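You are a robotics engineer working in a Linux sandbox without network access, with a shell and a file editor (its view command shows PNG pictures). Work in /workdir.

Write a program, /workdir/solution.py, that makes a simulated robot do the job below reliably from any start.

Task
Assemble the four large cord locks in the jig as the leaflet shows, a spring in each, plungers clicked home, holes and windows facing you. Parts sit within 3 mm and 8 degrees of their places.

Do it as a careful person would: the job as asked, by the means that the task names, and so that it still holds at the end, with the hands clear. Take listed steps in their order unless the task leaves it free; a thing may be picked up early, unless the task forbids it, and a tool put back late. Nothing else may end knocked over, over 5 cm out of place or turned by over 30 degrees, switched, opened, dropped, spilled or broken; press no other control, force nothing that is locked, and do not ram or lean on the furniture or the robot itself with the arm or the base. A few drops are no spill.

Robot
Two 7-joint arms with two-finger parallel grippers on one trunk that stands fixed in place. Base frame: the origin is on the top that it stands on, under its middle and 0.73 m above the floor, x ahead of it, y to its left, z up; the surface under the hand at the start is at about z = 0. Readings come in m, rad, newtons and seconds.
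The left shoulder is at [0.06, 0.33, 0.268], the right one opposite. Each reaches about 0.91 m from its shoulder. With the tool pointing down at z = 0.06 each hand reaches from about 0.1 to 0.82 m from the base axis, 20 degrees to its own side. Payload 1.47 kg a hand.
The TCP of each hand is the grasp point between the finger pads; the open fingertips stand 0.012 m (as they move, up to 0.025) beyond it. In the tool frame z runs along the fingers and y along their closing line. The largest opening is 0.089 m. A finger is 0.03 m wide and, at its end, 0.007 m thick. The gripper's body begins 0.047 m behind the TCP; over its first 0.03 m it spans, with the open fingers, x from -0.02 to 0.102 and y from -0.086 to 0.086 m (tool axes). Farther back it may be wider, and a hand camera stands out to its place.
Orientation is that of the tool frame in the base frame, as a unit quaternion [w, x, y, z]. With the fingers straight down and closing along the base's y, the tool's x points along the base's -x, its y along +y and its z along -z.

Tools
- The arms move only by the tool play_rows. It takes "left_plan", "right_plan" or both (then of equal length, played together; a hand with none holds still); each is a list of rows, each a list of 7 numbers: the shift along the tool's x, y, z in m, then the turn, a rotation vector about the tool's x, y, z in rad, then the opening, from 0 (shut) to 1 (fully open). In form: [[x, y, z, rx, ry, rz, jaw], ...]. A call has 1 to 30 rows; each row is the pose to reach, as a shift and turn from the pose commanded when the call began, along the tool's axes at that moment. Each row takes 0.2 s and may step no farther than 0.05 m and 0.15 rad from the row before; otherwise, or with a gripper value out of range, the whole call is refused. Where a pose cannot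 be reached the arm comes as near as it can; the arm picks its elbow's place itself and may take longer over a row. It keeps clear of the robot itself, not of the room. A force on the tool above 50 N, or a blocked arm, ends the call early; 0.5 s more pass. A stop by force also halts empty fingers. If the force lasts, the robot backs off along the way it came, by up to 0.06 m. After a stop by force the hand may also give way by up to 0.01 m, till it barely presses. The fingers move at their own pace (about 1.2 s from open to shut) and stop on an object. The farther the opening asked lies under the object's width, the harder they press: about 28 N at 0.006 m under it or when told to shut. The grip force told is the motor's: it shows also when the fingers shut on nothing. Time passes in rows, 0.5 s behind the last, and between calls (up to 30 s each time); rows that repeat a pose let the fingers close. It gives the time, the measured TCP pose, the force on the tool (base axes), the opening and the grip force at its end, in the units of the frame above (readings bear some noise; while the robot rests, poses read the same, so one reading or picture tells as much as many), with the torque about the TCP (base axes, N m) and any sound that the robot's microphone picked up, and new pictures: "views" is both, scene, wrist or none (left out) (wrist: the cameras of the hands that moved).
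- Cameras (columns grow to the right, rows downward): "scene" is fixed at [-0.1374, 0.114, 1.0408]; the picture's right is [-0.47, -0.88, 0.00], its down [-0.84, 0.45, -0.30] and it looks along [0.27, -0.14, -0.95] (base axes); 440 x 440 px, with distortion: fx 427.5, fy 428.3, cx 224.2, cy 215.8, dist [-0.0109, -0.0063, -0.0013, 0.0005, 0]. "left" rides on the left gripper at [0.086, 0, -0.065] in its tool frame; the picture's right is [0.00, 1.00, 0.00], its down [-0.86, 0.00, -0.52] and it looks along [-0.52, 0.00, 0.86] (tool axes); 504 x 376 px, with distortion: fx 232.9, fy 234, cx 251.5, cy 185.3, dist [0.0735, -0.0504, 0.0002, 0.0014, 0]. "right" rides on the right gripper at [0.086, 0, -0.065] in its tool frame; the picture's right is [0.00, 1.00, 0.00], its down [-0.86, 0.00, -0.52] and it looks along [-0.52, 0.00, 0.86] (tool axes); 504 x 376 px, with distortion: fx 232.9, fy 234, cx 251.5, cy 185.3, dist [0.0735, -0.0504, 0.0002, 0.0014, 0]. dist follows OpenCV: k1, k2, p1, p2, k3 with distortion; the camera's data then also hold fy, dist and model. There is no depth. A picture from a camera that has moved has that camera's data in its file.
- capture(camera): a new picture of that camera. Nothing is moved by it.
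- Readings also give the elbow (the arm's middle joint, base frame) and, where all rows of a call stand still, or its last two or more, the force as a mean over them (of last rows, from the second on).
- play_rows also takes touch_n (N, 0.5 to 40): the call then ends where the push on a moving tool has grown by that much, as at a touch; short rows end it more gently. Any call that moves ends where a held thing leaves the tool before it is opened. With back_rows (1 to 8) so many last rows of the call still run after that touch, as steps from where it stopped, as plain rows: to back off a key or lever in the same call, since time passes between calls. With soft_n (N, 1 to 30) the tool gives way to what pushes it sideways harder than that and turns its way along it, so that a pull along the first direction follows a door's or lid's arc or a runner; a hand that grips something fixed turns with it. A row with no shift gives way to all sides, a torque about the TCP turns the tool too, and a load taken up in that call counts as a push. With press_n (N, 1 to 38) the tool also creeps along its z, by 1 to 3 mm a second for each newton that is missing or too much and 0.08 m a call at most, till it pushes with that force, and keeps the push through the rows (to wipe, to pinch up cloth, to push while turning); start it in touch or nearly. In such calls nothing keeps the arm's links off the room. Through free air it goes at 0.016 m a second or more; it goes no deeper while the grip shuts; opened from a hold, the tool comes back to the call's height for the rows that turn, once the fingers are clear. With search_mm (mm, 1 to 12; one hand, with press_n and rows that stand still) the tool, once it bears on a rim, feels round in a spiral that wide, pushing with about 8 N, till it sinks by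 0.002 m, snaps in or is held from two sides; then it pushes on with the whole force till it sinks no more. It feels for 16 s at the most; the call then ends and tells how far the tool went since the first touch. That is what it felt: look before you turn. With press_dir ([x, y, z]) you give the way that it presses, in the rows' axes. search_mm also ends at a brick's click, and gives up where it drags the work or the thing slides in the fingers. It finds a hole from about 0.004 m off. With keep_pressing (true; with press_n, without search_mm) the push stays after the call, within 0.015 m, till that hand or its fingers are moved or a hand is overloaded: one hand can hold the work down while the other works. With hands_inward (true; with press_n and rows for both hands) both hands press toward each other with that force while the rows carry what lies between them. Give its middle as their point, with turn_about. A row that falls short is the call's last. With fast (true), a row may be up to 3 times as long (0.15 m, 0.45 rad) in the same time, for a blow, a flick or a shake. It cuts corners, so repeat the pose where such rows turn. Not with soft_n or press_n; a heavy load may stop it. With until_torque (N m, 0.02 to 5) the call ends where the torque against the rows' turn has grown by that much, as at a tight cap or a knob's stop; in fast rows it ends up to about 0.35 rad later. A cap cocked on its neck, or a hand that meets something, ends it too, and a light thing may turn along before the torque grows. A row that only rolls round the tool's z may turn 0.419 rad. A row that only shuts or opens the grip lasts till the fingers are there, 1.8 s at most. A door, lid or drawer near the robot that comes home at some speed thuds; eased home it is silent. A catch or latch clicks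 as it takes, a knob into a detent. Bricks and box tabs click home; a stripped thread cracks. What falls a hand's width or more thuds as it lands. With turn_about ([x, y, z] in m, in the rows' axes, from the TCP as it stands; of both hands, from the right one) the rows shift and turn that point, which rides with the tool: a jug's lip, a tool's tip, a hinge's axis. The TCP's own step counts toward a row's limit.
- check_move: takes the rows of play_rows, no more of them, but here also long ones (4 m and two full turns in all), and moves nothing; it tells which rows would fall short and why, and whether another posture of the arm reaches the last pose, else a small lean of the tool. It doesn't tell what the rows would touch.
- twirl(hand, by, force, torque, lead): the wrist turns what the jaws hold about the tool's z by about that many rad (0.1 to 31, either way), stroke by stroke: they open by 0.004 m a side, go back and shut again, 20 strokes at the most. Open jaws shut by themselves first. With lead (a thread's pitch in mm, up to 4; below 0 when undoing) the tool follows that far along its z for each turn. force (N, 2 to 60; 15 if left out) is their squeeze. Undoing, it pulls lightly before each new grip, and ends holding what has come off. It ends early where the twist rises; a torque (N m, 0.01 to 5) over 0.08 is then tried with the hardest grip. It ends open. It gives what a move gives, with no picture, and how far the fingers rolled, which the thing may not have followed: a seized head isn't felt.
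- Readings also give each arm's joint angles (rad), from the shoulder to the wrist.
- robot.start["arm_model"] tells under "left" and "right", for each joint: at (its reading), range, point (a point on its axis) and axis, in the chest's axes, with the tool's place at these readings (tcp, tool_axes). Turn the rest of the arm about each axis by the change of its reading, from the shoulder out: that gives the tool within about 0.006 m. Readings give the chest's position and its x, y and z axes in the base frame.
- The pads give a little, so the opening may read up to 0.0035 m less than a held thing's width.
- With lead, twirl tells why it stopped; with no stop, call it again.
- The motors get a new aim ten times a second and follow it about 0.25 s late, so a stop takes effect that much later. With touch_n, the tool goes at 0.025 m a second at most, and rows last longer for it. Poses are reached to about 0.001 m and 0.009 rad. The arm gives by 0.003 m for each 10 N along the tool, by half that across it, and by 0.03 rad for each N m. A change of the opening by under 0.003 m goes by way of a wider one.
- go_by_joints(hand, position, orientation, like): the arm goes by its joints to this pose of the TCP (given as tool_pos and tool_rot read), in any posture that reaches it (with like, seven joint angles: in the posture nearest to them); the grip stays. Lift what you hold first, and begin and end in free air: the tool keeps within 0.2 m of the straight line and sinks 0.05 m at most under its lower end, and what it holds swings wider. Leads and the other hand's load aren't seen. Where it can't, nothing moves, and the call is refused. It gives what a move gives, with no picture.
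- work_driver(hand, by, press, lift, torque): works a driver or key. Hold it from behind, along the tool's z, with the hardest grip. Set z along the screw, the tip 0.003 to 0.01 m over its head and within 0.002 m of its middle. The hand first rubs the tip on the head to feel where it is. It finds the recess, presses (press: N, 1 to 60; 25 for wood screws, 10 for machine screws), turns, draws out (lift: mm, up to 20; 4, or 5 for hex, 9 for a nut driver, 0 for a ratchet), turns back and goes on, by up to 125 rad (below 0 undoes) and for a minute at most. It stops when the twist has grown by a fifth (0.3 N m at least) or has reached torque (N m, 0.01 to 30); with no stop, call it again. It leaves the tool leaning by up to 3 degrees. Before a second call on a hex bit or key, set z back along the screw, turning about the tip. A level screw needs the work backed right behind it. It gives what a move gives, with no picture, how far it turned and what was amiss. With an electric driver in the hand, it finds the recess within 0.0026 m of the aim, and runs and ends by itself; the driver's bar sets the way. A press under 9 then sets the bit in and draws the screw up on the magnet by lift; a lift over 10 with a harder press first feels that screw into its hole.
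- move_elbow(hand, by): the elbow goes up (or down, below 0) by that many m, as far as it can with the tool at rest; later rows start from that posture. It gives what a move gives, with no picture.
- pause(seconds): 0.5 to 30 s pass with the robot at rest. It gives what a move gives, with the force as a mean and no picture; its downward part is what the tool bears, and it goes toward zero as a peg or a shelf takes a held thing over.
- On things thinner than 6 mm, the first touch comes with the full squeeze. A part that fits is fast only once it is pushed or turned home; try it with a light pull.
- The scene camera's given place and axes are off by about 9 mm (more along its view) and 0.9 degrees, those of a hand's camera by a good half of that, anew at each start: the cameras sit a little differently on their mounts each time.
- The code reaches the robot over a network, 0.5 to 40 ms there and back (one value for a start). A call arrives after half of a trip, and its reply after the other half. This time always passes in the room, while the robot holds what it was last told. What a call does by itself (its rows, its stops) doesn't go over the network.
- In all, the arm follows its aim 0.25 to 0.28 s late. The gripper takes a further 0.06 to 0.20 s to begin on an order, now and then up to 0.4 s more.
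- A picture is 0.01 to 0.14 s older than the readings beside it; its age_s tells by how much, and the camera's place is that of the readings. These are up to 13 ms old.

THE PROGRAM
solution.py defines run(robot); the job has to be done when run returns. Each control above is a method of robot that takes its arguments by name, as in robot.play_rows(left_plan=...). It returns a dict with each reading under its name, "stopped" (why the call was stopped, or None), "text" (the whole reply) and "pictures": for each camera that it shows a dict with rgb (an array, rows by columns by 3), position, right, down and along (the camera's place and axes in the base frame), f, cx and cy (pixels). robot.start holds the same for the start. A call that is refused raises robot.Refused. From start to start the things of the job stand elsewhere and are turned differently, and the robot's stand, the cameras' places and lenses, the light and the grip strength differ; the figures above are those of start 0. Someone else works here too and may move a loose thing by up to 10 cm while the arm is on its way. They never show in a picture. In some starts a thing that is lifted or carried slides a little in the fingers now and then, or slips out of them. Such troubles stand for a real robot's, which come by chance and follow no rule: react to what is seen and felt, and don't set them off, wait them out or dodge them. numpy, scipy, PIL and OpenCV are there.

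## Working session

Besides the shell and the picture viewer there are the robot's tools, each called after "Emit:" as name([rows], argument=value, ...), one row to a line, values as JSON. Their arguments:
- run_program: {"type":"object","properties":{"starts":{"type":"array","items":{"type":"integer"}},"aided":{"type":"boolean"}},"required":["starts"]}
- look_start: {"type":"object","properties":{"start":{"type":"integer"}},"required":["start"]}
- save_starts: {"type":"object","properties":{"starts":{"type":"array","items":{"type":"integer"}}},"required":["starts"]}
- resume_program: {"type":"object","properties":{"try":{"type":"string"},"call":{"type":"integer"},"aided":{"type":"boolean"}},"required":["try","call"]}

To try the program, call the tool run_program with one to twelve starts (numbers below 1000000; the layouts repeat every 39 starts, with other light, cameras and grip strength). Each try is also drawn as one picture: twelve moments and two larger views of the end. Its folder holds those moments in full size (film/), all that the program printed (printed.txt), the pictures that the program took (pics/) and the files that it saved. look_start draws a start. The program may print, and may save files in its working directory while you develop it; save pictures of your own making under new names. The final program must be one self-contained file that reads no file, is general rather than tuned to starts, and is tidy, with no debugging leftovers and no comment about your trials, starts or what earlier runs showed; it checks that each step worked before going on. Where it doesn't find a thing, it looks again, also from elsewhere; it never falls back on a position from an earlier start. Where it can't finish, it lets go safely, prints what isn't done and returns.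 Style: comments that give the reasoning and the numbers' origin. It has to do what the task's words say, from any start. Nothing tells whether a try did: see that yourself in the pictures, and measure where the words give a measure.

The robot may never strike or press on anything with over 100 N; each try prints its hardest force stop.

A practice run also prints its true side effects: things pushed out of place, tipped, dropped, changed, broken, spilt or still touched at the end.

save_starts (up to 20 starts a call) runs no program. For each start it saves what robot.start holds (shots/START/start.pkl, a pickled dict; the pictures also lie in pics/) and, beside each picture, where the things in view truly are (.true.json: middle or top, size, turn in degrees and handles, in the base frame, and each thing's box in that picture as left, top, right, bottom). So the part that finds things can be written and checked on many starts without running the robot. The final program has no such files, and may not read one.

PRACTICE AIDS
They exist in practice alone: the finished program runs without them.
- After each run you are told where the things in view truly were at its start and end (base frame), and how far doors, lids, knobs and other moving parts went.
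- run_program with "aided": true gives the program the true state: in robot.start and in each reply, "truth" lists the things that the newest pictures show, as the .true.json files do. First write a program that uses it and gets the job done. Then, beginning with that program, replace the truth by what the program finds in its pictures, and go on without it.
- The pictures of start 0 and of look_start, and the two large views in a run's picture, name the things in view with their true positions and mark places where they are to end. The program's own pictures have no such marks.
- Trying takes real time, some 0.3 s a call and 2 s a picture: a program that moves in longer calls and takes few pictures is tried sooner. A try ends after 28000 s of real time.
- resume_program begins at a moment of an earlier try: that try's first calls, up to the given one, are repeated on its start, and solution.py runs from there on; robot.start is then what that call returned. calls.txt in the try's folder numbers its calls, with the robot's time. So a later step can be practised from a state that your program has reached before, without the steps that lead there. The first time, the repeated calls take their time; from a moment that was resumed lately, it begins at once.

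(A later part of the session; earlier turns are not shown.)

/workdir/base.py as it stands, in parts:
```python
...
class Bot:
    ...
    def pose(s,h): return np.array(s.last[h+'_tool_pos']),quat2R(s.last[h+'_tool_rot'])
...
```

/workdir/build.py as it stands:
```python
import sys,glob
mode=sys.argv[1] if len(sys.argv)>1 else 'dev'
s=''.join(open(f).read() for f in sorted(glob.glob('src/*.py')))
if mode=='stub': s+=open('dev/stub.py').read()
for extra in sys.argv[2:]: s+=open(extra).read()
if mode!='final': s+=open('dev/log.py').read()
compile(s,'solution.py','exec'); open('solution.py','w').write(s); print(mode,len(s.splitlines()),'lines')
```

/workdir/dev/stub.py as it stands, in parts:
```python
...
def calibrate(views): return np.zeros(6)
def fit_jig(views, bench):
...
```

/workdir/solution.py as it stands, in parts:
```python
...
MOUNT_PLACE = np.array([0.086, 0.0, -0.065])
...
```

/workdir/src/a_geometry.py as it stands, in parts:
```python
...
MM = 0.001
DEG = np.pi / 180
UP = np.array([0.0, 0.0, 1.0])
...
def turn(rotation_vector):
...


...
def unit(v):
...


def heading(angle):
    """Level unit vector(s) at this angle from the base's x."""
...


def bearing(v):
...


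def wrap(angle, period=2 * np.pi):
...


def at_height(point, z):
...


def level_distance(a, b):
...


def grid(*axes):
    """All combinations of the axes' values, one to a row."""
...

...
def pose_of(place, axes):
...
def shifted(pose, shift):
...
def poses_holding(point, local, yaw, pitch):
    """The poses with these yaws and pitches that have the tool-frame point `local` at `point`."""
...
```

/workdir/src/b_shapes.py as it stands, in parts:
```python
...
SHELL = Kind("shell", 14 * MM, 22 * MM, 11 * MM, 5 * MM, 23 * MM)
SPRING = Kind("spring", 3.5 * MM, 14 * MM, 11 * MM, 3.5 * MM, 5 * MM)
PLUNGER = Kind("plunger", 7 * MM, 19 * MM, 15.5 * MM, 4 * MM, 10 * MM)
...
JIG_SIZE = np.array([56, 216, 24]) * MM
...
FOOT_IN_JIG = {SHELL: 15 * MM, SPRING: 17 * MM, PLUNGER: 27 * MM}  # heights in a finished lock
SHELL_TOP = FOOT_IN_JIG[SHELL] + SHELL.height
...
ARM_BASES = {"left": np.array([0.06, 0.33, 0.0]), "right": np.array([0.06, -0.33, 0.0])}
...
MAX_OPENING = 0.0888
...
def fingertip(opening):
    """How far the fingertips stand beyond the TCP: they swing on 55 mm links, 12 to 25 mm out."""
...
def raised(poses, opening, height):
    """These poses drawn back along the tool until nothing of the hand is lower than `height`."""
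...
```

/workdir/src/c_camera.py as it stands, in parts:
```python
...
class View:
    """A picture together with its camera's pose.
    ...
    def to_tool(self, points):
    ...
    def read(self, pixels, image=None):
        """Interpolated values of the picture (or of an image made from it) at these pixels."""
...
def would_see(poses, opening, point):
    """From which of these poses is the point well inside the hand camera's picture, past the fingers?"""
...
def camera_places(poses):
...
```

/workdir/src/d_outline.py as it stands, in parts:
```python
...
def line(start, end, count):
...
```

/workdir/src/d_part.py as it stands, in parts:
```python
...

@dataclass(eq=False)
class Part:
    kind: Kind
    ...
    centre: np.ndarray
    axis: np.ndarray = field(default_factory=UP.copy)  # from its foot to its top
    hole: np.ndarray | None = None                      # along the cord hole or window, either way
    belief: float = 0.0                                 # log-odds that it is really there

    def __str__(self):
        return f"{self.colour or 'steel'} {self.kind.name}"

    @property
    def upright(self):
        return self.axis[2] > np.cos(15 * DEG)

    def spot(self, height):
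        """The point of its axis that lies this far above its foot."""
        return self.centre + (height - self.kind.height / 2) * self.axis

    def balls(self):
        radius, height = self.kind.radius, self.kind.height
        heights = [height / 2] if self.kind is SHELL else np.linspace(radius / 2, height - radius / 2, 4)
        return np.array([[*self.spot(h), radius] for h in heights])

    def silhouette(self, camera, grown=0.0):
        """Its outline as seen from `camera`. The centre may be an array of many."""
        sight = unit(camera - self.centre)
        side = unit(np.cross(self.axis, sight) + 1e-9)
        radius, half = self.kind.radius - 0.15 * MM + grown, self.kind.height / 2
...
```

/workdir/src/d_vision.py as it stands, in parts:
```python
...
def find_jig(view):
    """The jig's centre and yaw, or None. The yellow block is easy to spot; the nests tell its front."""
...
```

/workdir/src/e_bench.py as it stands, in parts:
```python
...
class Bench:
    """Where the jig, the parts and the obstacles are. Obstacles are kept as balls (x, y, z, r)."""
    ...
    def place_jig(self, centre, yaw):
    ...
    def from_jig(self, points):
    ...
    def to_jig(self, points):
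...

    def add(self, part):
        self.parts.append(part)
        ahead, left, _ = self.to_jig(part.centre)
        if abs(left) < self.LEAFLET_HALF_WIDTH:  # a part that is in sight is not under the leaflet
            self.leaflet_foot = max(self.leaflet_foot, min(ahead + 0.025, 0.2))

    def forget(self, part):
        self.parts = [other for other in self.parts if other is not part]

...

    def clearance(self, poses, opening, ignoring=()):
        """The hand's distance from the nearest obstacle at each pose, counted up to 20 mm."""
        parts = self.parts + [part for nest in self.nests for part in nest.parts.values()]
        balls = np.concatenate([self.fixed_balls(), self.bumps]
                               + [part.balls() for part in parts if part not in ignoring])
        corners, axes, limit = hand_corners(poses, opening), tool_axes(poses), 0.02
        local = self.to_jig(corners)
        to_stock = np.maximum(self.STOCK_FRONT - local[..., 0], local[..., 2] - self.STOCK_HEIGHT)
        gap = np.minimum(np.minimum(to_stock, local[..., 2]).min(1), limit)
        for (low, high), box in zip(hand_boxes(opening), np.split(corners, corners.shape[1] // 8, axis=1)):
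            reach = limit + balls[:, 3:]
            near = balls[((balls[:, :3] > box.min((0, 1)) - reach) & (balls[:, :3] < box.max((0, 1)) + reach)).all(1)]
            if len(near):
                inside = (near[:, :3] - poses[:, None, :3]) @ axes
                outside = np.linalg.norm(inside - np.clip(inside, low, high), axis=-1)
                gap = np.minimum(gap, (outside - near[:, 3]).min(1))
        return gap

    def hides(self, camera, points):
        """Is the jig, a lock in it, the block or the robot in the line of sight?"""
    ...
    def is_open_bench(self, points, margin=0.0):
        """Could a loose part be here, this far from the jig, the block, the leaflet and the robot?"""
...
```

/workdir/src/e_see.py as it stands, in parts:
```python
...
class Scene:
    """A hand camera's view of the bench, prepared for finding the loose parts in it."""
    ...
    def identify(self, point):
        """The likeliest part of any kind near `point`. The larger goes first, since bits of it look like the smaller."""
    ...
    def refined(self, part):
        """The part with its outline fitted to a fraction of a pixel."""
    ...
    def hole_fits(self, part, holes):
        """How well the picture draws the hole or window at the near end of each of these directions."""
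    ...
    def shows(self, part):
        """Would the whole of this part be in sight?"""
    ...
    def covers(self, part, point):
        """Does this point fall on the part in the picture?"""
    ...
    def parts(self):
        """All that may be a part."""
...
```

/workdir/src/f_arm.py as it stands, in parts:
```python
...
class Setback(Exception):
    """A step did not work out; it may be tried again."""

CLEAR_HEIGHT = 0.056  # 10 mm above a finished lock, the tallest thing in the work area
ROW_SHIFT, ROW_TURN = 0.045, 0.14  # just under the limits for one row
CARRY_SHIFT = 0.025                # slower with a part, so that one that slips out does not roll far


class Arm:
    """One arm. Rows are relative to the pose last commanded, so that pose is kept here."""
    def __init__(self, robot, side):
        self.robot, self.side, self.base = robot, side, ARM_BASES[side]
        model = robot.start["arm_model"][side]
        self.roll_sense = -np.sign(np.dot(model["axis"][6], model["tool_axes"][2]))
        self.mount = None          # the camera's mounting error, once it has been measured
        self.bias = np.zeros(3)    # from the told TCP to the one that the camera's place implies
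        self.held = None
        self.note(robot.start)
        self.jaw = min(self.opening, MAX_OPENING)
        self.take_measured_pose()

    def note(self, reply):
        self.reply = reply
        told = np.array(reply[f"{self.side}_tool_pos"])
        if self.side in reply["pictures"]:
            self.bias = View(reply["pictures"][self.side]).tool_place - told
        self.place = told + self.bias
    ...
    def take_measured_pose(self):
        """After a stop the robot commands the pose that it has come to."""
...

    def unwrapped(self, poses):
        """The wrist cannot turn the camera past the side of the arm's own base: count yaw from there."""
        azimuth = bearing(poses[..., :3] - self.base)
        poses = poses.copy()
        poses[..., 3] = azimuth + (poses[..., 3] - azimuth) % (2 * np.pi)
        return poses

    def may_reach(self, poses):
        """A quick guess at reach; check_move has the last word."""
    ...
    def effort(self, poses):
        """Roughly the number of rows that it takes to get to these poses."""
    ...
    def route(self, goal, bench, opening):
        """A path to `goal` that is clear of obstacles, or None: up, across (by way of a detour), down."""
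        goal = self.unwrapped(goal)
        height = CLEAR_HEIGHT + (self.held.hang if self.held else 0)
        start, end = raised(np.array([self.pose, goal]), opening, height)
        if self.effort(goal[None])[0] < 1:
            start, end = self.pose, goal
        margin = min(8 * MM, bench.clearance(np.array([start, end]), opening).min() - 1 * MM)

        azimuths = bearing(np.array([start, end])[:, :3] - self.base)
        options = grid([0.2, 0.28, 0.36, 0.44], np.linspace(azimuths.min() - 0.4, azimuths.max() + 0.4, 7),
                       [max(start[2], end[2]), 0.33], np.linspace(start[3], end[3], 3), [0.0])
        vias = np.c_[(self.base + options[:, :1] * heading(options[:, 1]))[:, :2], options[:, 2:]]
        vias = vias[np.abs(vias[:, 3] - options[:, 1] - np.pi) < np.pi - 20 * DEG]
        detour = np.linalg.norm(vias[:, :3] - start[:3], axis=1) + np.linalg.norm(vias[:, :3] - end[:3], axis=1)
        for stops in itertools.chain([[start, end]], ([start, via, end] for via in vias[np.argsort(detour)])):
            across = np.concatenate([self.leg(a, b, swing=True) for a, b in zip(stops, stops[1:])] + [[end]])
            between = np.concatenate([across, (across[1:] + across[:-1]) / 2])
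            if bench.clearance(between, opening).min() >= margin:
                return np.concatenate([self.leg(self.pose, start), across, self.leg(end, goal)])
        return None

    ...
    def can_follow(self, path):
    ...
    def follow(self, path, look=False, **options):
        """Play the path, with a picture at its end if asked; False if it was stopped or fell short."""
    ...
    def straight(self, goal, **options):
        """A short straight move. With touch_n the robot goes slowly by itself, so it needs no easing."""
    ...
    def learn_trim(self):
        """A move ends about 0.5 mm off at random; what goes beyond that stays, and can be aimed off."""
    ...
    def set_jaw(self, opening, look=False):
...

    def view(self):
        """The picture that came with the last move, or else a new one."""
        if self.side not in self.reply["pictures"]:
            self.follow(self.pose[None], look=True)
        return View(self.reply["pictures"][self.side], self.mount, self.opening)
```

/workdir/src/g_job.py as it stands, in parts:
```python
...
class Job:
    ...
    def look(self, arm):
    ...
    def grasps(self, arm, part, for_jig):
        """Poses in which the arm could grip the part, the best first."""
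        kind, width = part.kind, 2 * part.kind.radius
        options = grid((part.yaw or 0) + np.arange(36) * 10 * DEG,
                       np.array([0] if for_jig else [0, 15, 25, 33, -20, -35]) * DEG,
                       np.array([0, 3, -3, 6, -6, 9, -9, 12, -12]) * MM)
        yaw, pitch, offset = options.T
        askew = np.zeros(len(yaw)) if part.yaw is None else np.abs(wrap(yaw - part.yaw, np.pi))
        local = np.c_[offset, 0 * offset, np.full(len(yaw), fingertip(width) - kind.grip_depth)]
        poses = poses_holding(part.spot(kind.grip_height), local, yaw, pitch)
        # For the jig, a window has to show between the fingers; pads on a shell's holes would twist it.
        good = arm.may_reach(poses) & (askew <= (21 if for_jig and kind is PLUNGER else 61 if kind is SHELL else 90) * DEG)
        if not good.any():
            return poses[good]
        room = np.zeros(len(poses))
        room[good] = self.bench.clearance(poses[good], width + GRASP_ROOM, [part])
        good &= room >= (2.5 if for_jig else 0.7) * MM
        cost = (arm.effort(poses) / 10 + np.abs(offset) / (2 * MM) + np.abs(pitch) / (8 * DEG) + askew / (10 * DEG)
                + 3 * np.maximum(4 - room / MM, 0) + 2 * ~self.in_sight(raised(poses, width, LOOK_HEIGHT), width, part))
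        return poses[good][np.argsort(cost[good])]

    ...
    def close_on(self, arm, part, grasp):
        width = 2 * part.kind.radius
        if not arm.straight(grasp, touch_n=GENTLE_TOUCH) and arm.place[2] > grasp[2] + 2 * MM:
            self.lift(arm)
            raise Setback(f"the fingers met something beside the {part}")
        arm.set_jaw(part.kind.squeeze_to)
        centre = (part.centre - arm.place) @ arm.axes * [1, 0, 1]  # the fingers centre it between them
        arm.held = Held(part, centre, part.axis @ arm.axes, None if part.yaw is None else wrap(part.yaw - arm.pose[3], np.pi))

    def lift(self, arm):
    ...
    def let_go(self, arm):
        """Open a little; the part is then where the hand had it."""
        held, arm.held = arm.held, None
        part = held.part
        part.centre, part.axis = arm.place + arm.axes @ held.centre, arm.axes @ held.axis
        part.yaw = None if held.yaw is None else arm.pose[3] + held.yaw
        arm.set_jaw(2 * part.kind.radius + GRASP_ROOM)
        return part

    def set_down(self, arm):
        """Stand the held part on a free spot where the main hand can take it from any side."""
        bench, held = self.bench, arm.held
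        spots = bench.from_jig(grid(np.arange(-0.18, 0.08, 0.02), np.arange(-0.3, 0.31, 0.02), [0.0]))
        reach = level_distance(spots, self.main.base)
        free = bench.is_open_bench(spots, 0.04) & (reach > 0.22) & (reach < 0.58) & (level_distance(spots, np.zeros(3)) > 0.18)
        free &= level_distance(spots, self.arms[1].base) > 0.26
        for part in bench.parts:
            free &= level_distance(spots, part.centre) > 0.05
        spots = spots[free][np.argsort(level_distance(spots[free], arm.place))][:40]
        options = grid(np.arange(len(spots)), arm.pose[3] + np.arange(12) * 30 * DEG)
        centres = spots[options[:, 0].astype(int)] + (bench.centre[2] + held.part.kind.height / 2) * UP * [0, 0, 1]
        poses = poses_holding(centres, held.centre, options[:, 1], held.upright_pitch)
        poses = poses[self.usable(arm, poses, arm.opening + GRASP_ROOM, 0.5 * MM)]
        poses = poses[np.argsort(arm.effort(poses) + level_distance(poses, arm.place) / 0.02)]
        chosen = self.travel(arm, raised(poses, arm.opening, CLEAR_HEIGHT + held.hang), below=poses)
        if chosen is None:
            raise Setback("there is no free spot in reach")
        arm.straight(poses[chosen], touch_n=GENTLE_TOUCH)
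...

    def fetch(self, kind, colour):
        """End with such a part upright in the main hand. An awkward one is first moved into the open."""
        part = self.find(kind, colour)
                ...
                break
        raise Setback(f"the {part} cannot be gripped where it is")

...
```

```bash
cd /workdir; mkdir -p old; mv src/g_job.py old/; mv dev/stub.py old/
python - <<'E'
s=open('src/d_part.py').read()
s=s.replace('''    def spot(self, height):''','''    def moved(self, place, axes):
        """This part, given in a frame with that origin and those axes, in the outer frame."""
        return replace(self, centre=place + axes @ self.centre, axis=axes @ self.axis,
                       hole=None if self.hole is None else axes @ self.hole)

    def spot(self, height):''')
open('src/d_part.py','w').write(s)

s=open('src/f_arm.py').read()
s=s.replace('''CLEAR_HEIGHT = 0.056  # 10 mm above a finished lock, the tallest thing in the work area
''','''CLEAR_HEIGHT = 0.056  # 10 mm above a finished lock, the tallest thing in the work area
LOOK_HEIGHT = 0.031   # the fingertips pass over the jig and over any loose part
HANG = 0.012          # no part stands out farther from the fingers
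''')
s=s.replace('''        self.held = None
''','''        self.held = None           # the part in the fingers, in the tool frame
''')
s=s.replace('''    def unwrapped(self, poses):''','''    @property
    def grips(self):
        """Do the fingers press on something? They are never told to shut on each other."""
        return self.reply[f"{self.side}_grip_force"] > 3

    @property
    def clear_height(self):
        return CLEAR_HEIGHT + (HANG if self.held else 0)

    def unwrapped(self, poses):''')
s=s.replace('''        height = CLEAR_HEIGHT + (self.held.hang if self.held else 0)
        start, end = raised(np.array([self.pose, goal]), opening, height)''','''        start, end = raised(np.array([self.pose, goal]), opening, self.clear_height)''')
s=s.replace('''                self.take_measured_pose()
                return False
        return True
''','''                self.take_measured_pose()
            if self.held and not self.grips:
                raise Setback(f"the {self.held} slipped out of the fingers")
            if self.reply["stopped"] or astray:
                return False
        return True
''')
s=s.replace('''    def view(self):''','''    def lift(self, look=False):
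        self.straight(raised(self.pose, self.jaw, self.clear_height), look=look)

    def view(self):''')
s=s.replace('''        return View(self.reply["pictures"][self.side], self.mount, self.opening)''','''        view = View(self.reply["pictures"][self.side], self.mount, self.opening)
        if self.mount is None:
            self.mount = calibrate([view])
        return view''')
open('src/f_arm.py','w').write(s)

s=open('src/e_bench.py').read()
s=s.replace('''    def add(self, part):
        self.parts.append(part)
''','''    def add(self, part):
        """Enter a part in place of whatever was thought to be there."""
        self.forget(part)
        self.parts.append(part)
''').replace('''        if abs(left) < self.LEAFLET_HALF_WIDTH:  #''','''        if abs(left) < self.LEAFLET_HALF_WIDTH and part.belief >= CERTAIN:  #''')
s=s.replace('''        self.parts = [other for other in self.parts if other is not part]''','''        self.parts = [other for other in self.parts if not other.overlaps(part)]''')
s=s.replace('''ignoring=()):
        """The hand's''','''ignoring=None):
        """The hand's''').replace('''                               + [part.balls() for part in parts if part not in ignoring])''','''                               + [part.balls() for part in parts
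                                  if part.belief > 0 and not (ignoring and part.overlaps(ignoring))])''')
open('src/e_bench.py','w').write(s)
s=open('src/d_part.py').read()
s=s.replace('''@dataclass(eq=False)
class Part:''','''CERTAIN = 50.0  # the belief in a part that has been seen from close by, or handled


@dataclass(eq=False)
class Part:''').replace('''    def moved(self''','''    def overlaps(self, other):
        return level_distance(self.centre, other.centre) < max(self.kind.radius, other.kind.radius, 7 * MM) + 3 * MM

    def moved(self''')
open('src/d_part.py','w').write(s)
E
cat > src/e_study.py <<'E'


class Study:
    """Close looks at one part from several sides, and what they say together."""

    OBLIQUE = 40 * DEG  # seen from this far aside, a plunger's window moves most as it turns

    def __init__(self, part):
        self.part, self.looks, self.hole_score = part, [], 0.0

    def add(self, scene, weight=1.0):
        """Take in another picture. False if it does not show the part about where it should be."""
        seen = scene.best(self.part.kind, self.part.centre, 8 * MM) if self.looks else scene.identify(self.part.centre)
        if seen.belief < -3:
            return False
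        seen = scene.refined(seen)
        self.looks.append((scene, seen, weight))
        # Across the line of sight a picture is about three times as exact as along it.
        sights = heading(self.directions())
        weights = [weight * (np.eye(3) - 0.9 * np.outer(sight, sight)) for (_, _, weight), sight in zip(self.looks, sights)]
        centre = np.linalg.solve(sum(weights), sum(w @ seen.centre for w, (_, seen, _) in zip(weights, self.looks)))
        _, first, _ = self.looks[0]
        self.part = replace(first, centre=centre, hole=self.find_hole(), belief=CERTAIN)
        return True

    def directions(self):
        return np.array([bearing(seen.centre - scene.view.place) for scene, seen, _ in self.looks])

    def find_hole(self):
        if self.looks[0][1].kind is SPRING:
            return None
        yaws = np.arange(180) * DEG
        scores = np.array([scene.hole_fits(seen, heading(yaws)) for scene, seen, _ in self.looks])
        total = scores.sum(0)
        best = np.argmax(total)
        offsets = wrap(yaws - yaws[best], np.pi)
        crest = np.maximum(total - 0.8 * total[best], 1e-9) * (np.abs(offsets) < 12 * DEG)
        self.hole_score = scores[:, best].max()
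        return heading(yaws[best] + crest @ offsets / crest.sum())

    def wanted(self):
        """The directions, modulo 180 degrees, from which another look is needed."""
        kind, hole, taken = self.part.kind, self.part.hole, self.directions()
        if kind is PLUNGER and hole is not None:
            wanted, leeway = bearing(hole) + np.array([self.OBLIQUE, -self.OBLIQUE]), 20 * DEG
        elif not self.looks:
            return np.arange(12) * 15 * DEG if hole is None else bearing(hole)[None]
        elif kind is SHELL and self.hole_score > 0.5:
            return np.zeros(0)
        else:
            wanted, leeway = taken[:1] + np.pi / 2, 45 * DEG
        return wanted[(np.abs(wrap(wanted[:, None] - taken, np.pi)) > leeway).all(1)]
E
cat > src/g_move.py <<'E'


class Mover:
    """Gets either hand about the bench, with the other one out of its way."""

    def __init__(self, robot):
        self.robot = robot
        self.arms = [Arm(robot, side) for side in ARM_BASES]  # once the jig is found, the nearer one is first
        self.bench = None

    @property
    def main(self):
        return self.arms[0]

    def usable(self, arm, poses, opening, room, ignoring=None):
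        usable = arm.may_reach(poses)
        if usable.any():
            usable[usable] = self.bench.clearance(poses[usable], opening, ignoring) >= room
        return usable

    def travel(self, arm, goals, opening=None, below=None, look=True):
        """Go to the first of the goals that is in reach (with its pose `below`); tell which, or None."""
        for other in self.arms:
            if other is not arm and len(goals):
                self.park(other)
        return self.move(arm, goals, opening, below, look)

    def move(self, arm, goals, opening=None, below=None, look=False):
        opening = arm.jaw if opening is None else opening
        refused = np.zeros((0, 5))
        for i, goal in enumerate(arm.unwrapped(goals)):
            if (np.abs(refused - goal) < [0.025, 0.025, 0.025, 25 * DEG, 5 * DEG]).all(1).any():
                continue
            path = arm.route(goal, self.bench, max(opening, arm.opening))
            if path is not None:
                beyond = [] if below is None else [np.r_[below[i, :3], goal[3:]]]
                if arm.can_follow(np.array([*path, *beyond, goal])):
                    arm.jaw, arm.trim = opening, np.zeros(3)
                    if not arm.follow(np.array([*path, goal]), look):
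                        raise Setback(f"the {arm.side} arm was stopped on its way")
                    arm.learn_trim()
                    return i
            refused = np.vstack([refused, goal])
            if len(refused) >= 10:
                break
        return None

    def park(self, arm):
        """High up and well to its own side, where it is out of the other arm's way."""
        outward = np.sign(arm.base[1])
        if outward * arm.place[1] > 0.5 and arm.place[2] > 0.24:
            return
        options = grid(outward * np.array([60, 45, 75]) * DEG, np.arange(12) * 30 * DEG)
        places = arm.base + 0.32 * heading(options[:, 0]) + 0.33 * UP
        goals = np.c_[places, options[:, 1], np.zeros(len(options))]
        goals = goals[arm.may_reach(goals)]
        self.move(arm, goals[np.argsort(arm.effort(goals))])
E
cat > src/h_find.py <<'E'


# ---------------------------------------------------------------- searching the bench

class Finder(Mover):
    """Keeps the map of the bench up to date, and looks for what it lacks."""

    ROUND_HEIGHTS = (0.14, 0.11, 0.09)  # each round of searching looks from lower down, and from other places

    def __init__(self, robot):
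        super().__init__(robot)
        self.cells = self.unseen = None
        self.outlooks, self.search_round, self.ruled_out = {}, 0, []

    def scene(self, arm):
        return Scene(arm.view(), self.bench)

    def locate_jig(self):
        self.bench = bench = Bench(*find_jig(View(self.robot.start["pictures"]["scene"])))
        self.arms.sort(key=lambda arm: level_distance(arm.base, bench.centre))
        arm, views = self.main, []
        for yaw, opening in ((90, MAX_OPENING), (0, 0.045), (180, 0.02), (270, MAX_OPENING)):
            yaws = bench.yaw + (yaw + np.array([0, 20, -20, 40, -40])) * DEG
            goals = poses_holding(bench.centre, np.array([0.02, 0, 0.11]), yaws, 0.0)
            if self.travel(arm, goals[self.usable(arm, goals, opening, 10 * MM)], opening) is not None:
                views.append(arm.view())
        arm.mount, centre, yaw = fit_jig(views, calibrate(views), bench.centre, bench.yaw)
        bench.place_jig(centre, yaw)
        self.lay_out_search(0)
        for view in views:
            self.update_map(Scene(view, bench))

    def lay_out_search(self, search_round):
        """Cells of bench to look at, and for each arm the poses that would show them."""
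        bench, half = self.bench, JIG_SIZE[:2] / 2 + 5 * MM
        local = np.concatenate([grid(np.arange(-0.32, 0.26, 0.02), np.arange(-0.46, 0.47, 0.02), [0.005]),
                                grid([-half[0], half[0]], np.linspace(-half[1], half[1], 12), [0.005])])
        local = local[bench.is_open_bench(bench.from_jig(local))]
        self.cells, self.search_round, self.ruled_out = bench.from_jig(local), search_round, []
        # Parts lie within an arm's length of the jig; the strip beyond is for strays.
        self.unseen = np.where((np.abs(local[:, :2]) < [0.24, 0.37]).all(1), 1.0, 0.1 * search_round)
        phase = 0.37 * search_round
        for arm in self.arms:
            options = np.concatenate([grid([radius], np.arange(-2.2 + phase * 0.07 / radius, 2.2, 0.07 / radius),
                                           (np.arange(8) + phase) * 45 * DEG)
                                      for radius in np.arange(0.17, 0.7, 0.075)])
            places = arm.base + options[:, :1] * heading(options[:, 1]) + self.ROUND_HEIGHTS[search_round] * UP
            poses = np.c_[places, options[:, 1] + options[:, 2], np.zeros(len(options))]
            poses = poses[(np.abs(bench.to_jig(places)[:, :2]) < [0.3, 0.42]).all(1)]
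            poses = poses[self.usable(arm, poses, MAX_OPENING, 15 * MM)]
            self.outlooks[arm] = poses, np.array([self.cells_shown(pose) for pose in poses]).reshape(-1, len(self.cells))

    def cells_shown(self, pose):
        """With the fingers down and open, the camera shows the bench well in this rectangle."""
        camera = camera_places(pose[None])[0]
        ahead, left = ((self.cells - camera) @ turn(pose[3] * UP))[:, :2].T / camera[2]
        shown = (ahead > -0.05) & (ahead < 0.75) & (np.abs(left) < 0.8)
        shown[shown] = ~self.bench.hides(camera, self.cells[shown])
        return shown

    def look_somewhere_new(self):
        for arm in self.arms:  # the other arm is only called out for what the main one cannot show
            poses, shown = self.outlooks[arm]
            gain = shown @ self.unseen
            order = np.argsort(-gain / (1 + arm.effort(poses) / 60))
            order = order[gain[order] > 1.9]
            chosen = self.travel(arm, poses[order], MAX_OPENING)
            if chosen is not None:
                self.unseen[shown[order[chosen]]] = 0
                self.update_map(self.scene(arm))
                return True
        return False

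    def update_map(self, scene):
        """A part that is seen again gains belief; one that should be in sight and is not loses it."""
        sighted = [part for part in scene.parts() if not any(part.overlaps(other) for other in self.ruled_out)]
        for known in self.bench.parts:
            if scene.shows(known) and not any(scene.covers(known, part.centre) for part in sighted):
                known.belief = min(known.belief, 6) - 4
        self.bench.parts = [known for known in self.bench.parts if known.belief > -5]
        for part in sighted:
            same = [known for known in self.bench.parts if known.overlaps(part)]
            best = max([part, *same], key=lambda one: one.belief)
            best.belief += 1.5 * any(known.kind is part.kind for known in same)
            self.bench.add(best)

    def lost_near(self, point):
        """The bench round this point is now the first place to look; things get moved by up to 0.1 m."""
        distance = level_distance(self.cells, point)
        self.unseen = np.maximum(self.unseen, np.where(distance < 0.13, 10.0, np.where(distance < 0.25, 1.0, 0.0)))

    def find(self, kind, colour):
        """The study of such a part: one on the map, else one that a search shows, else a doubtful one."""
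        while True:
            likely = [part for part in self.bench.parts if (part.kind, part.colour) == (kind, colour) and part.belief > 0]
            doubtful = [part for part in self.bench.parts if part.belief < (CERTAIN if part.kind is kind else 3)]
            if likely:
                part = min(likely, key=lambda part: level_distance(part.centre, self.bench.centre) + (part.belief < 2))
            elif self.look_somewhere_new():
                continue
            elif doubtful:
                part = max(doubtful, key=lambda part: part.belief + 10 * (part.kind is kind))
            elif self.search_round + 1 < len(self.ROUND_HEIGHTS):
                self.lay_out_search(self.search_round + 1)
                continue
            else:
                raise Setback(f"no {colour or 'steel'} {kind.name} is to be seen")
            study = self.study(part, kind, colour)
            if study:
                return study

    def study(self, part, kind, colour):
        """Look at a part from as many sides as it takes. None if it is not the one asked for."""
        study = Study(part)
        while len(study.looks) < 5 and len(study.wanted()):
            arm = self.go_close(study)
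            if arm is None:
                break
            scene = self.scene(arm)
            if not study.looks:
                self.update_map(scene)
            self.bench.forget(study.part)
            if not study.add(scene):
                if part.belief > 3:
                    self.lost_near(part.centre)
                return None if study.looks else self.ruled_out.append(part)
            self.bench.add(study.part)
            if (study.part.kind, study.part.colour) != (kind, colour):
                return None
        if not study.looks:
            self.bench.forget(part)
            return self.ruled_out.append(part)
        return study

    # Elevation (degrees), distance (mm) and pitch (degrees) of a close look. The low ones show a
    # hole best; the others fit in tight places.
    STANCES = np.array([[30, 85, 38], [36, 115, 25], [62, 115, 0], [50, 135, 0], [32, 140, 25], [38, 175, 0]])

    def close_poses(self, part, stances, yaws):
        (elevation, distance, pitch) = (stances * [DEG, MM, DEG]).T
        cameras = part.centre + distance[:, None] * (np.sin(elevation)[:, None] * UP - np.cos(elevation)[:, None] * heading(yaws))
        return raised(poses_holding(cameras, MOUNT_PLACE, yaws, pitch), 2 * part.kind.radius + 0.03, LOOK_HEIGHT)

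    def go_close(self, study):
        """Bring a camera close to the part, as nearly as can be along a wanted direction; tell whose, or None."""
        part, wanted = study.part, study.wanted()
        opening = 2 * part.kind.radius + 0.03
        options = grid(np.arange(len(self.STANCES)), wanted[0] + np.arange(36) * 10 * DEG)
        stances, yaws = self.STANCES[options[:, 0].astype(int)], options[:, 1]
        poses = self.close_poses(part, stances, yaws)
        aside = np.abs(wrap(yaws[:, None] - wanted, np.pi)).min(1)
        fresh = (np.abs(wrap(yaws[:, None] - study.directions())) > 25 * DEG).all(1)
        cost = 0.4 * stances[:, 1] + aside / DEG + 30 * self.crowded(poses, part)
        for arm in self.arms:
            good = fresh & self.usable(arm, poses, opening, 6 * MM) & self.in_sight(poses, opening, part)
            if self.travel(arm, poses[good][np.argsort((cost + arm.effort(poses))[good])], opening) is not None:
                return arm
            if study.looks:
                break
        return None

    def in_sight(self, poses, opening, part):
        foot = at_height(part.centre, 3 * MM)
        return would_see(poses, opening, part.centre) & ~self.bench.hides(camera_places(poses), foot)

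    def crowded(self, poses, part):
        """From which of these poses would another part be in line with this one?"""
        sights, crowded = unit(part.centre - camera_places(poses)), np.zeros(len(poses), bool)
        for other in self.bench.parts:
            if other.belief > 0 and not other.overlaps(part):
                apart = np.linalg.norm(np.cross(other.centre - part.centre, sights), axis=1)
                crowded |= apart < (other.kind.height + part.kind.height) / 2 + 5 * MM
        return crowded
E
cat > src/i_handle.py <<'E'


# ---------------------------------------------------------------- picking up and setting down

GRASP_ROOM = 8 * MM  # opening beyond a part's width: several times the error of aim
GENTLE_TOUCH = 3.5   # N; the force reading's noise is about 0.7 N


class Handler(Finder):
    def grasps(self, arm, part, for_jig):
        """Poses in which the arm could grip the part, the best first."""
        kind, width = part.kind, 2 * part.kind.radius
        hole_yaw = 0 if part.hole is None else bearing(part.hole)
        options = grid(hole_yaw + np.arange(36) * 10 * DEG,
                       np.array([0] if for_jig else [0, 15, 25, 33, -20, -35]) * DEG,
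                       np.array([0, 3, -3, 6, -6, 9, -9, 12, -12]) * MM)
        yaw, pitch, offset = options.T
        askew = np.abs(wrap(yaw - hole_yaw, np.pi)) * (part.hole is not None)
        local = np.c_[offset, 0 * offset, np.full(len(yaw), fingertip(width) - kind.grip_depth)]
        poses = poses_holding(part.spot(kind.grip_height), local, yaw, pitch)
        # For the jig, a window has to show between the fingers; pads on a shell's holes would twist it.
        good = arm.may_reach(poses) & (askew <= (21 if for_jig and kind is PLUNGER else 61 if kind is SHELL else 90) * DEG)
        if not good.any():
            return poses[good]
        room = np.zeros(len(poses))
        room[good] = self.bench.clearance(poses[good], width + GRASP_ROOM, part)
        good &= room >= (2.5 if for_jig else 0.7) * MM
        cost = (arm.effort(poses) / 10 + np.abs(offset) / (2 * MM) + np.abs(pitch) / (8 * DEG) + askew / (10 * DEG)
                + 3 * np.maximum(4 - room / MM, 0) + 2 * ~self.in_sight(raised(poses, width, LOOK_HEIGHT), width, part))
        return poses[good][np.argsort(cost[good])]

    def pick(self, arm, study, grasps):
        """Look once more from just above, then grip the part. False if none of the grasps is in reach."""
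        part = study.part
        opening = 2 * part.kind.radius + GRASP_ROOM
        if not len(grasps):
            return False
        hovers = raised(grasps, opening, LOOK_HEIGHT)
        tight = self.bench.clearance(hovers, opening) < 5 * MM
        hovers[tight] = raised(grasps[tight], opening, CLEAR_HEIGHT)
        chosen = self.travel(arm, hovers, opening, below=grasps)
        if chosen is None:
            return False
        scene = self.scene(arm)
        # This look counts most, since the arm's errors are the same here as at the grip.
        if scene.shows(part) and not (study.add(scene, 4.0) and level_distance(study.part.centre, part.centre) < 4 * MM):
            self.bench.forget(part)
            self.lost_near(part.centre)
            raise Setback(f"the {part} has been moved")
        self.close_on(arm, study.part, shifted(grasps[chosen], study.part.centre - part.centre))
        self.bench.forget(part)
        return True

    def close_on(self, arm, part, grasp):
        width = 2 * part.kind.radius
        if not arm.straight(grasp, touch_n=GENTLE_TOUCH) and arm.place[2] > grasp[2] + 2 * MM:
            raise Setback(f"the fingers met something beside the {part}")
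        arm.set_jaw(part.kind.squeeze_to)
        if not arm.grips or not -3.5 * MM < arm.opening - width < 1.5 * MM:
            arm.set_jaw(width + GRASP_ROOM)
            raise Setback(f"the fingers did not get a proper hold of the {part}")
        arm.held = part.moved(-arm.place @ arm.axes, arm.axes.T)
        arm.held.centre[1] = 0  # the fingers centre it between them

    def let_go(self, arm):
        """Open a little; the part is then where the hand had it."""
        part, arm.held = arm.held.moved(arm.place, arm.axes), None
        arm.set_jaw(2 * part.kind.radius + GRASP_ROOM)
        return part

    def free_spots(self, near):
        """Places on the bench where the main hand can take a part from any side, the nearest first."""
        bench = self.bench
        spots = bench.from_jig(grid(np.arange(-0.18, 0.08, 0.02), np.arange(-0.3, 0.31, 0.02), [0.0]))
        reach = level_distance(spots, self.main.base)
        free = bench.is_open_bench(spots, 0.04) & (reach > 0.22) & (reach < 0.58) & (level_distance(spots, np.zeros(3)) > 0.18)
        free &= level_distance(spots, self.arms[1].base) > 0.26
        for part in bench.parts:
            free &= level_distance(spots, part.centre) > 0.05
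        return spots[free][np.argsort(level_distance(spots[free], near))]

    def set_down(self, arm):
        """Stand the held part on a free spot."""
        held, spots = arm.held, self.free_spots(arm.place)[:40]
        options = grid(np.arange(len(spots)), arm.pose[3] + np.arange(12) * 30 * DEG)
        centres = at_height(spots[options[:, 0].astype(int)], held.kind.height / 2)
        poses = poses_holding(centres, held.centre, options[:, 1], np.arctan2(-held.axis[0], -held.axis[2]))
        poses = poses[self.usable(arm, poses, arm.opening + GRASP_ROOM, 0.5 * MM)]
        poses = poses[np.argsort(arm.effort(poses) + level_distance(poses, arm.place) / 0.02)]
        chosen = self.travel(arm, raised(poses, arm.opening, arm.clear_height), below=poses, look=False)
        if chosen is None:
            raise Setback("there is no free spot in reach")
        arm.straight(poses[chosen], touch_n=GENTLE_TOUCH)
        self.bench.add(self.let_go(arm))
        arm.lift()

    def fetch(self, kind, colour):
        """End with such a part upright in the main hand. An awkward one is first moved into the open."""
        for _ in range(5):
            study = self.find(kind, colour)
            part = study.part
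            if not len(study.wanted()) and self.pick(self.main, study, self.grasps(self.main, part, for_jig=True)):
                return
            arm = next((arm for arm in self.arms if self.pick(arm, study, self.grasps(arm, part, for_jig=False))), None)
            if arm is None:
                break
            self.set_down(arm)
        raise Setback(f"the {part} cannot be gripped where it is")
E
cat > src/j_job.py <<'E'


# ---------------------------------------------------------------- the job

class Job(Handler):
    def bring_over(self, target, foot_height):
        """Hold the part just over `target`, its hole along the jig's front-to-back line. Returns that pose."""
        arm, held = self.main, self.main.held
        askew = 0 if held.hole is None else wrap(np.arctan2(held.hole[1], -held.hole[0]), np.pi)
        poses = poses_holding(at_height(target, foot_height + held.kind.height / 2), held.centre,
                              self.bench.yaw - askew + np.array([np.pi, 0]), 0.0)
        poses = poses[self.usable(arm, poses, arm.opening, 1 * MM)]
        chosen = self.travel(arm, poses)
        if chosen is None:
            raise Setback("the nest is out of reach")
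        return poses[chosen]

    def seat_shell(self, nest):
        arm, top = self.main, JIG_SIZE[2]
        self.fetch(SHELL, nest.colour)
        over = self.bring_over(nest.centre, top + 6 * MM)
        arm.straight(raised(shifted(over, -0.03 * UP), arm.opening, top + 0.7 * MM), touch_n=GENTLE_TOUCH)
        shell = replace(self.let_go(arm), centre=at_height(nest.centre, FOOT_IN_JIG[SHELL] + SHELL.height / 2))
        arm.lift(look=True)
        nest.parts[SHELL] = shell

    def drop_spring(self, nest):
        arm = self.main
        self.fetch(SPRING, None)
        over = self.bring_over(nest.parts[SHELL].centre, SHELL_TOP + 5 * MM)
        arm.straight(raised(shifted(over, -0.03 * UP), arm.opening, SHELL_TOP + 0.7 * MM + DROP(nest)), touch_n=GENTLE_TOUCH)
        nest.parts[SPRING] = replace(self.let_go(arm), centre=at_height(nest.centre, FOOT_IN_JIG[SPRING] + SPRING.height / 2))
        self.look_into(nest)

    def look_into(self, nest):
        arm = self.main
        yaws = arm.pose[3] + np.array([0, 30, -30, 60, -60, 180]) * DEG
        goals = raised(poses_holding(nest.parts[SHELL].centre, MOUNT_PLACE, yaws, 0.0), MAX_OPENING, LOOK_HEIGHT)
        self.travel(arm, goals[self.usable(arm, goals, MAX_OPENING, 5 * MM)], MAX_OPENING)

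    def click_plunger(self, nest):
        arm, gap = self.main, 4 * MM
        self.fetch(PLUNGER, nest.colour)
        over = self.bring_over(nest.parts[SHELL].centre, SHELL_TOP + gap)
        travel = gap + SHELL_TOP - FOOT_IN_JIG[PLUNGER]
        arm.straight(shifted(over, -(gap + 5 * MM) * UP), touch_n=GENTLE_TOUCH)
        arm.straight(shifted(over, -(travel + 4 * MM) * UP), touch_n=9)
        nest.parts[PLUNGER] = self.let_go(arm)
        arm.jaw = 2 * SHELL.radius + GRASP_ROOM
        arm.lift(look=True)

    def recover(self):
        """After a setback: account for what the hands held, and get them clear."""
        for arm in self.arms:
            if arm.held and not arm.grips:
                self.lost_near(arm.place)
                arm.held = None
            arm.lift()
            if arm.held:
                self.set_down(arm)

    def assemble(self):
        self.locate_jig()
        setbacks = 0
        for kind, step in ((SHELL, self.seat_shell), (SPRING, self.drop_spring), (PLUNGER, self.click_plunger)):
            for nest in self.bench.nests:
                while kind not in nest.parts:
                    try:
                        if setbacks:
                            self.recover()
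                        step(nest)
                    except Setback as setback:
                        print("setback:", setback)
                        setbacks += 1
                        if setbacks > 5:
                            return
        self.park(self.main)


def run(robot):
    Job(robot).assemble()
E
cat > dev/log.py <<'E'


# ================= development shim: logging =================
import pickle, sys, time, traceback
np.set_printoptions(suppress=True, precision=4, linewidth=200)
_view_init = View.__init__
def _vi(self, picture, *a, **k):
    _view_init(self, picture, *a, **k); self.picture = picture
View.__init__ = _vi
LOG = []; POSES = []; LIMIT = globals().get('LIMIT', 1800); NOTE = {}
def _stack():
    f = sys._getframe(2); names = []; loc = {}
    while f is not None and f.f_code.co_name != 'run':
        n = f.f_code.co_name
        if n not in ('follow', 'call', '<genexpr>', '<listcomp>', 'assemble', 'travel', 'move'): names.append(n)
        for k in ('part', 'nest', 'arm'):
            if k in f.f_locals and k not in loc: loc[k] = f.f_locals[k]
        f = f.f_back
    return names[::-1], loc
def lock_truth(reply):
    return [t for t in reply.get('truth', []) if 'lock ' in t['name'] and 'leaflet' not in t['name']]
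def _pack(p): return p and dict(kind=p.kind.name, colour=p.colour, centre=p.centre.copy(), axis=p.axis.copy(), hole=None if p.hole is None else p.hole.copy(), belief=p.belief)
def _say(p): return f"{p} {(p.centre*1000).round(1)} b{p.belief:.1f}" + ('' if p.hole is None else f" y{wrap(bearing(p.hole)-np.pi/2,np.pi)/DEG:.1f}") + ('' if p.upright else f" axis{p.axis.round(2)}")
class Spy:
    def __init__(s, robot):
        s.r = robot; s.start = robot.start; s.Refused = robot.Refused; s.n = 0; s.t0 = time.time(); s.job = None
        for c, p in s.start['pictures'].items(): p['truth'] = s.start.get('truth', [])
    def __getattr__(s, name):
        def call(*a, **kw):
            if time.time() - s.t0 > LIMIT: raise SystemExit
            t = time.time(); rep = getattr(s.r, name)(*a, **kw); s.n += 1
            names, loc = _stack(); side = 'left' if 'left_plan' in kw else 'right'
            head = f"{s.n} [{t-s.t0:.0f}+{time.time()-t:.1f}] {'/'.join(names)}"
            if name == 'check_move':
                if 'every row is in reach' not in rep: print(head, side, 'REFUSED', [v[v.find('('):][:110] for k, v in rep.items() if 'short' in k])
                return rep
            extra = {k: (v[:90] if isinstance(v, str) else v) for k, v in rep.items() if v and (k in ('stopped', 'heard') or 'short' in k)}
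            if name == 'play_rows':
                R = Rotation.from_quat(np.roll(rep[side + '_tool_rot'], -1)).as_matrix(); p = pose_of(rep[side + '_tool_pos'], R)
                POSES.append((side, p, rep[side + '_joint angles'], rep[side + '_elbow']))
                print(head, f"t{rep['t']:.0f}", side[0], len(kw[side + '_plan']), (p[:3] * 1000).round(1), (wrap(p[3:]) / DEG).round(1), 'o', rep[side + '_opening'], 'g', rep[side + '_grip_force'], 'F', rep[side + '_wrist_force'], extra or '')
            else: print(head, name, extra or '')
            for c, p in rep.get('pictures', {}).items():
                p['truth'] = rep.get('truth', [])
                arm = next((a for a in s.job.arms if a.side == c), None); b = s.job.bench
                part = loc.get('part'); held = arm and arm.held; nest = loc.get('nest')
                LOG.append(dict(n=s.n, tag='/'.join(names), cam=c, pic=p, opening=rep.get(c + '_opening', 0), mount=arm and arm.mount, jig=b and (b.centre, b.yaw),
                                part=_pack(part), nest=nest and nest.number, held=_pack(held), note=dict(NOTE),
                                nests=b and [{k.name: _pack(q) for k, q in n.parts.items()} for n in b.nests]))
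                if arm:
                    v = View(p); near = [t for t in lock_truth(rep) if level_distance(t['centre'], v.tool_place) < 0.02 or (part and level_distance(t['centre'], part.centre) < 0.02 and not held)
                                         or (nest and not part and level_distance(t['centre'], nest.centre) < 0.02)]
                    print('     #%d' % (len(LOG) - 1), '; '.join(f"{t['name'].split()[-1]} {t['centre']} y{wrap(t['yaw'],180):.0f} t{t['tilt']}" + (f" tool{(v.to_tool(np.array(t['centre']))*1000).round(1)}" if held else '') for t in near), f'held{(held.centre*1000).round(1)}' if held else '')
            return rep
        return call
def _after(cls, name, say):
    f = getattr(cls, name)
    def call(self, *a, **k):
        r = f(self, *a, **k); print('      ', name, say(self, r, *a)); return r
    setattr(cls, name, call)
_after(Study, 'add', lambda s, r, *a: (f"seen {_say(s.looks[-1][1])} -> {_say(s.part)} hs{s.hole_score:.2f}" if r else 'NOT SEEN'))
_after(Finder, 'update_map', lambda s, r, *a: ' '.join(f"{(p.colour or 's')[:2]}{p.kind.name[:2]}{p.belief:.0f}" for p in s.bench.parts))
_Job_init = Mover.__init__
def _ji(self, robot, *a):
    robot.job = self; _Job_init(self, robot, *a)
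Mover.__init__ = _ji
_run = run
def run(robot):
    try: _run(Spy(robot))
    except SystemExit: print('WATCHDOG')
    except Exception: traceback.print_exc(file=sys.stdout); raise
    finally: pickle.dump(LOG, open('log.pkl', 'wb')); pickle.dump(POSES, open('poses.pkl', 'wb'))
E
cat > dev/opt.py <<'E'

def DROP(nest): return 0.0 if nest.number % 2 else 0.012
E
python build.py dev dev/opt.py; python -c "import solution"
```

```text
dev 1541 lines
```

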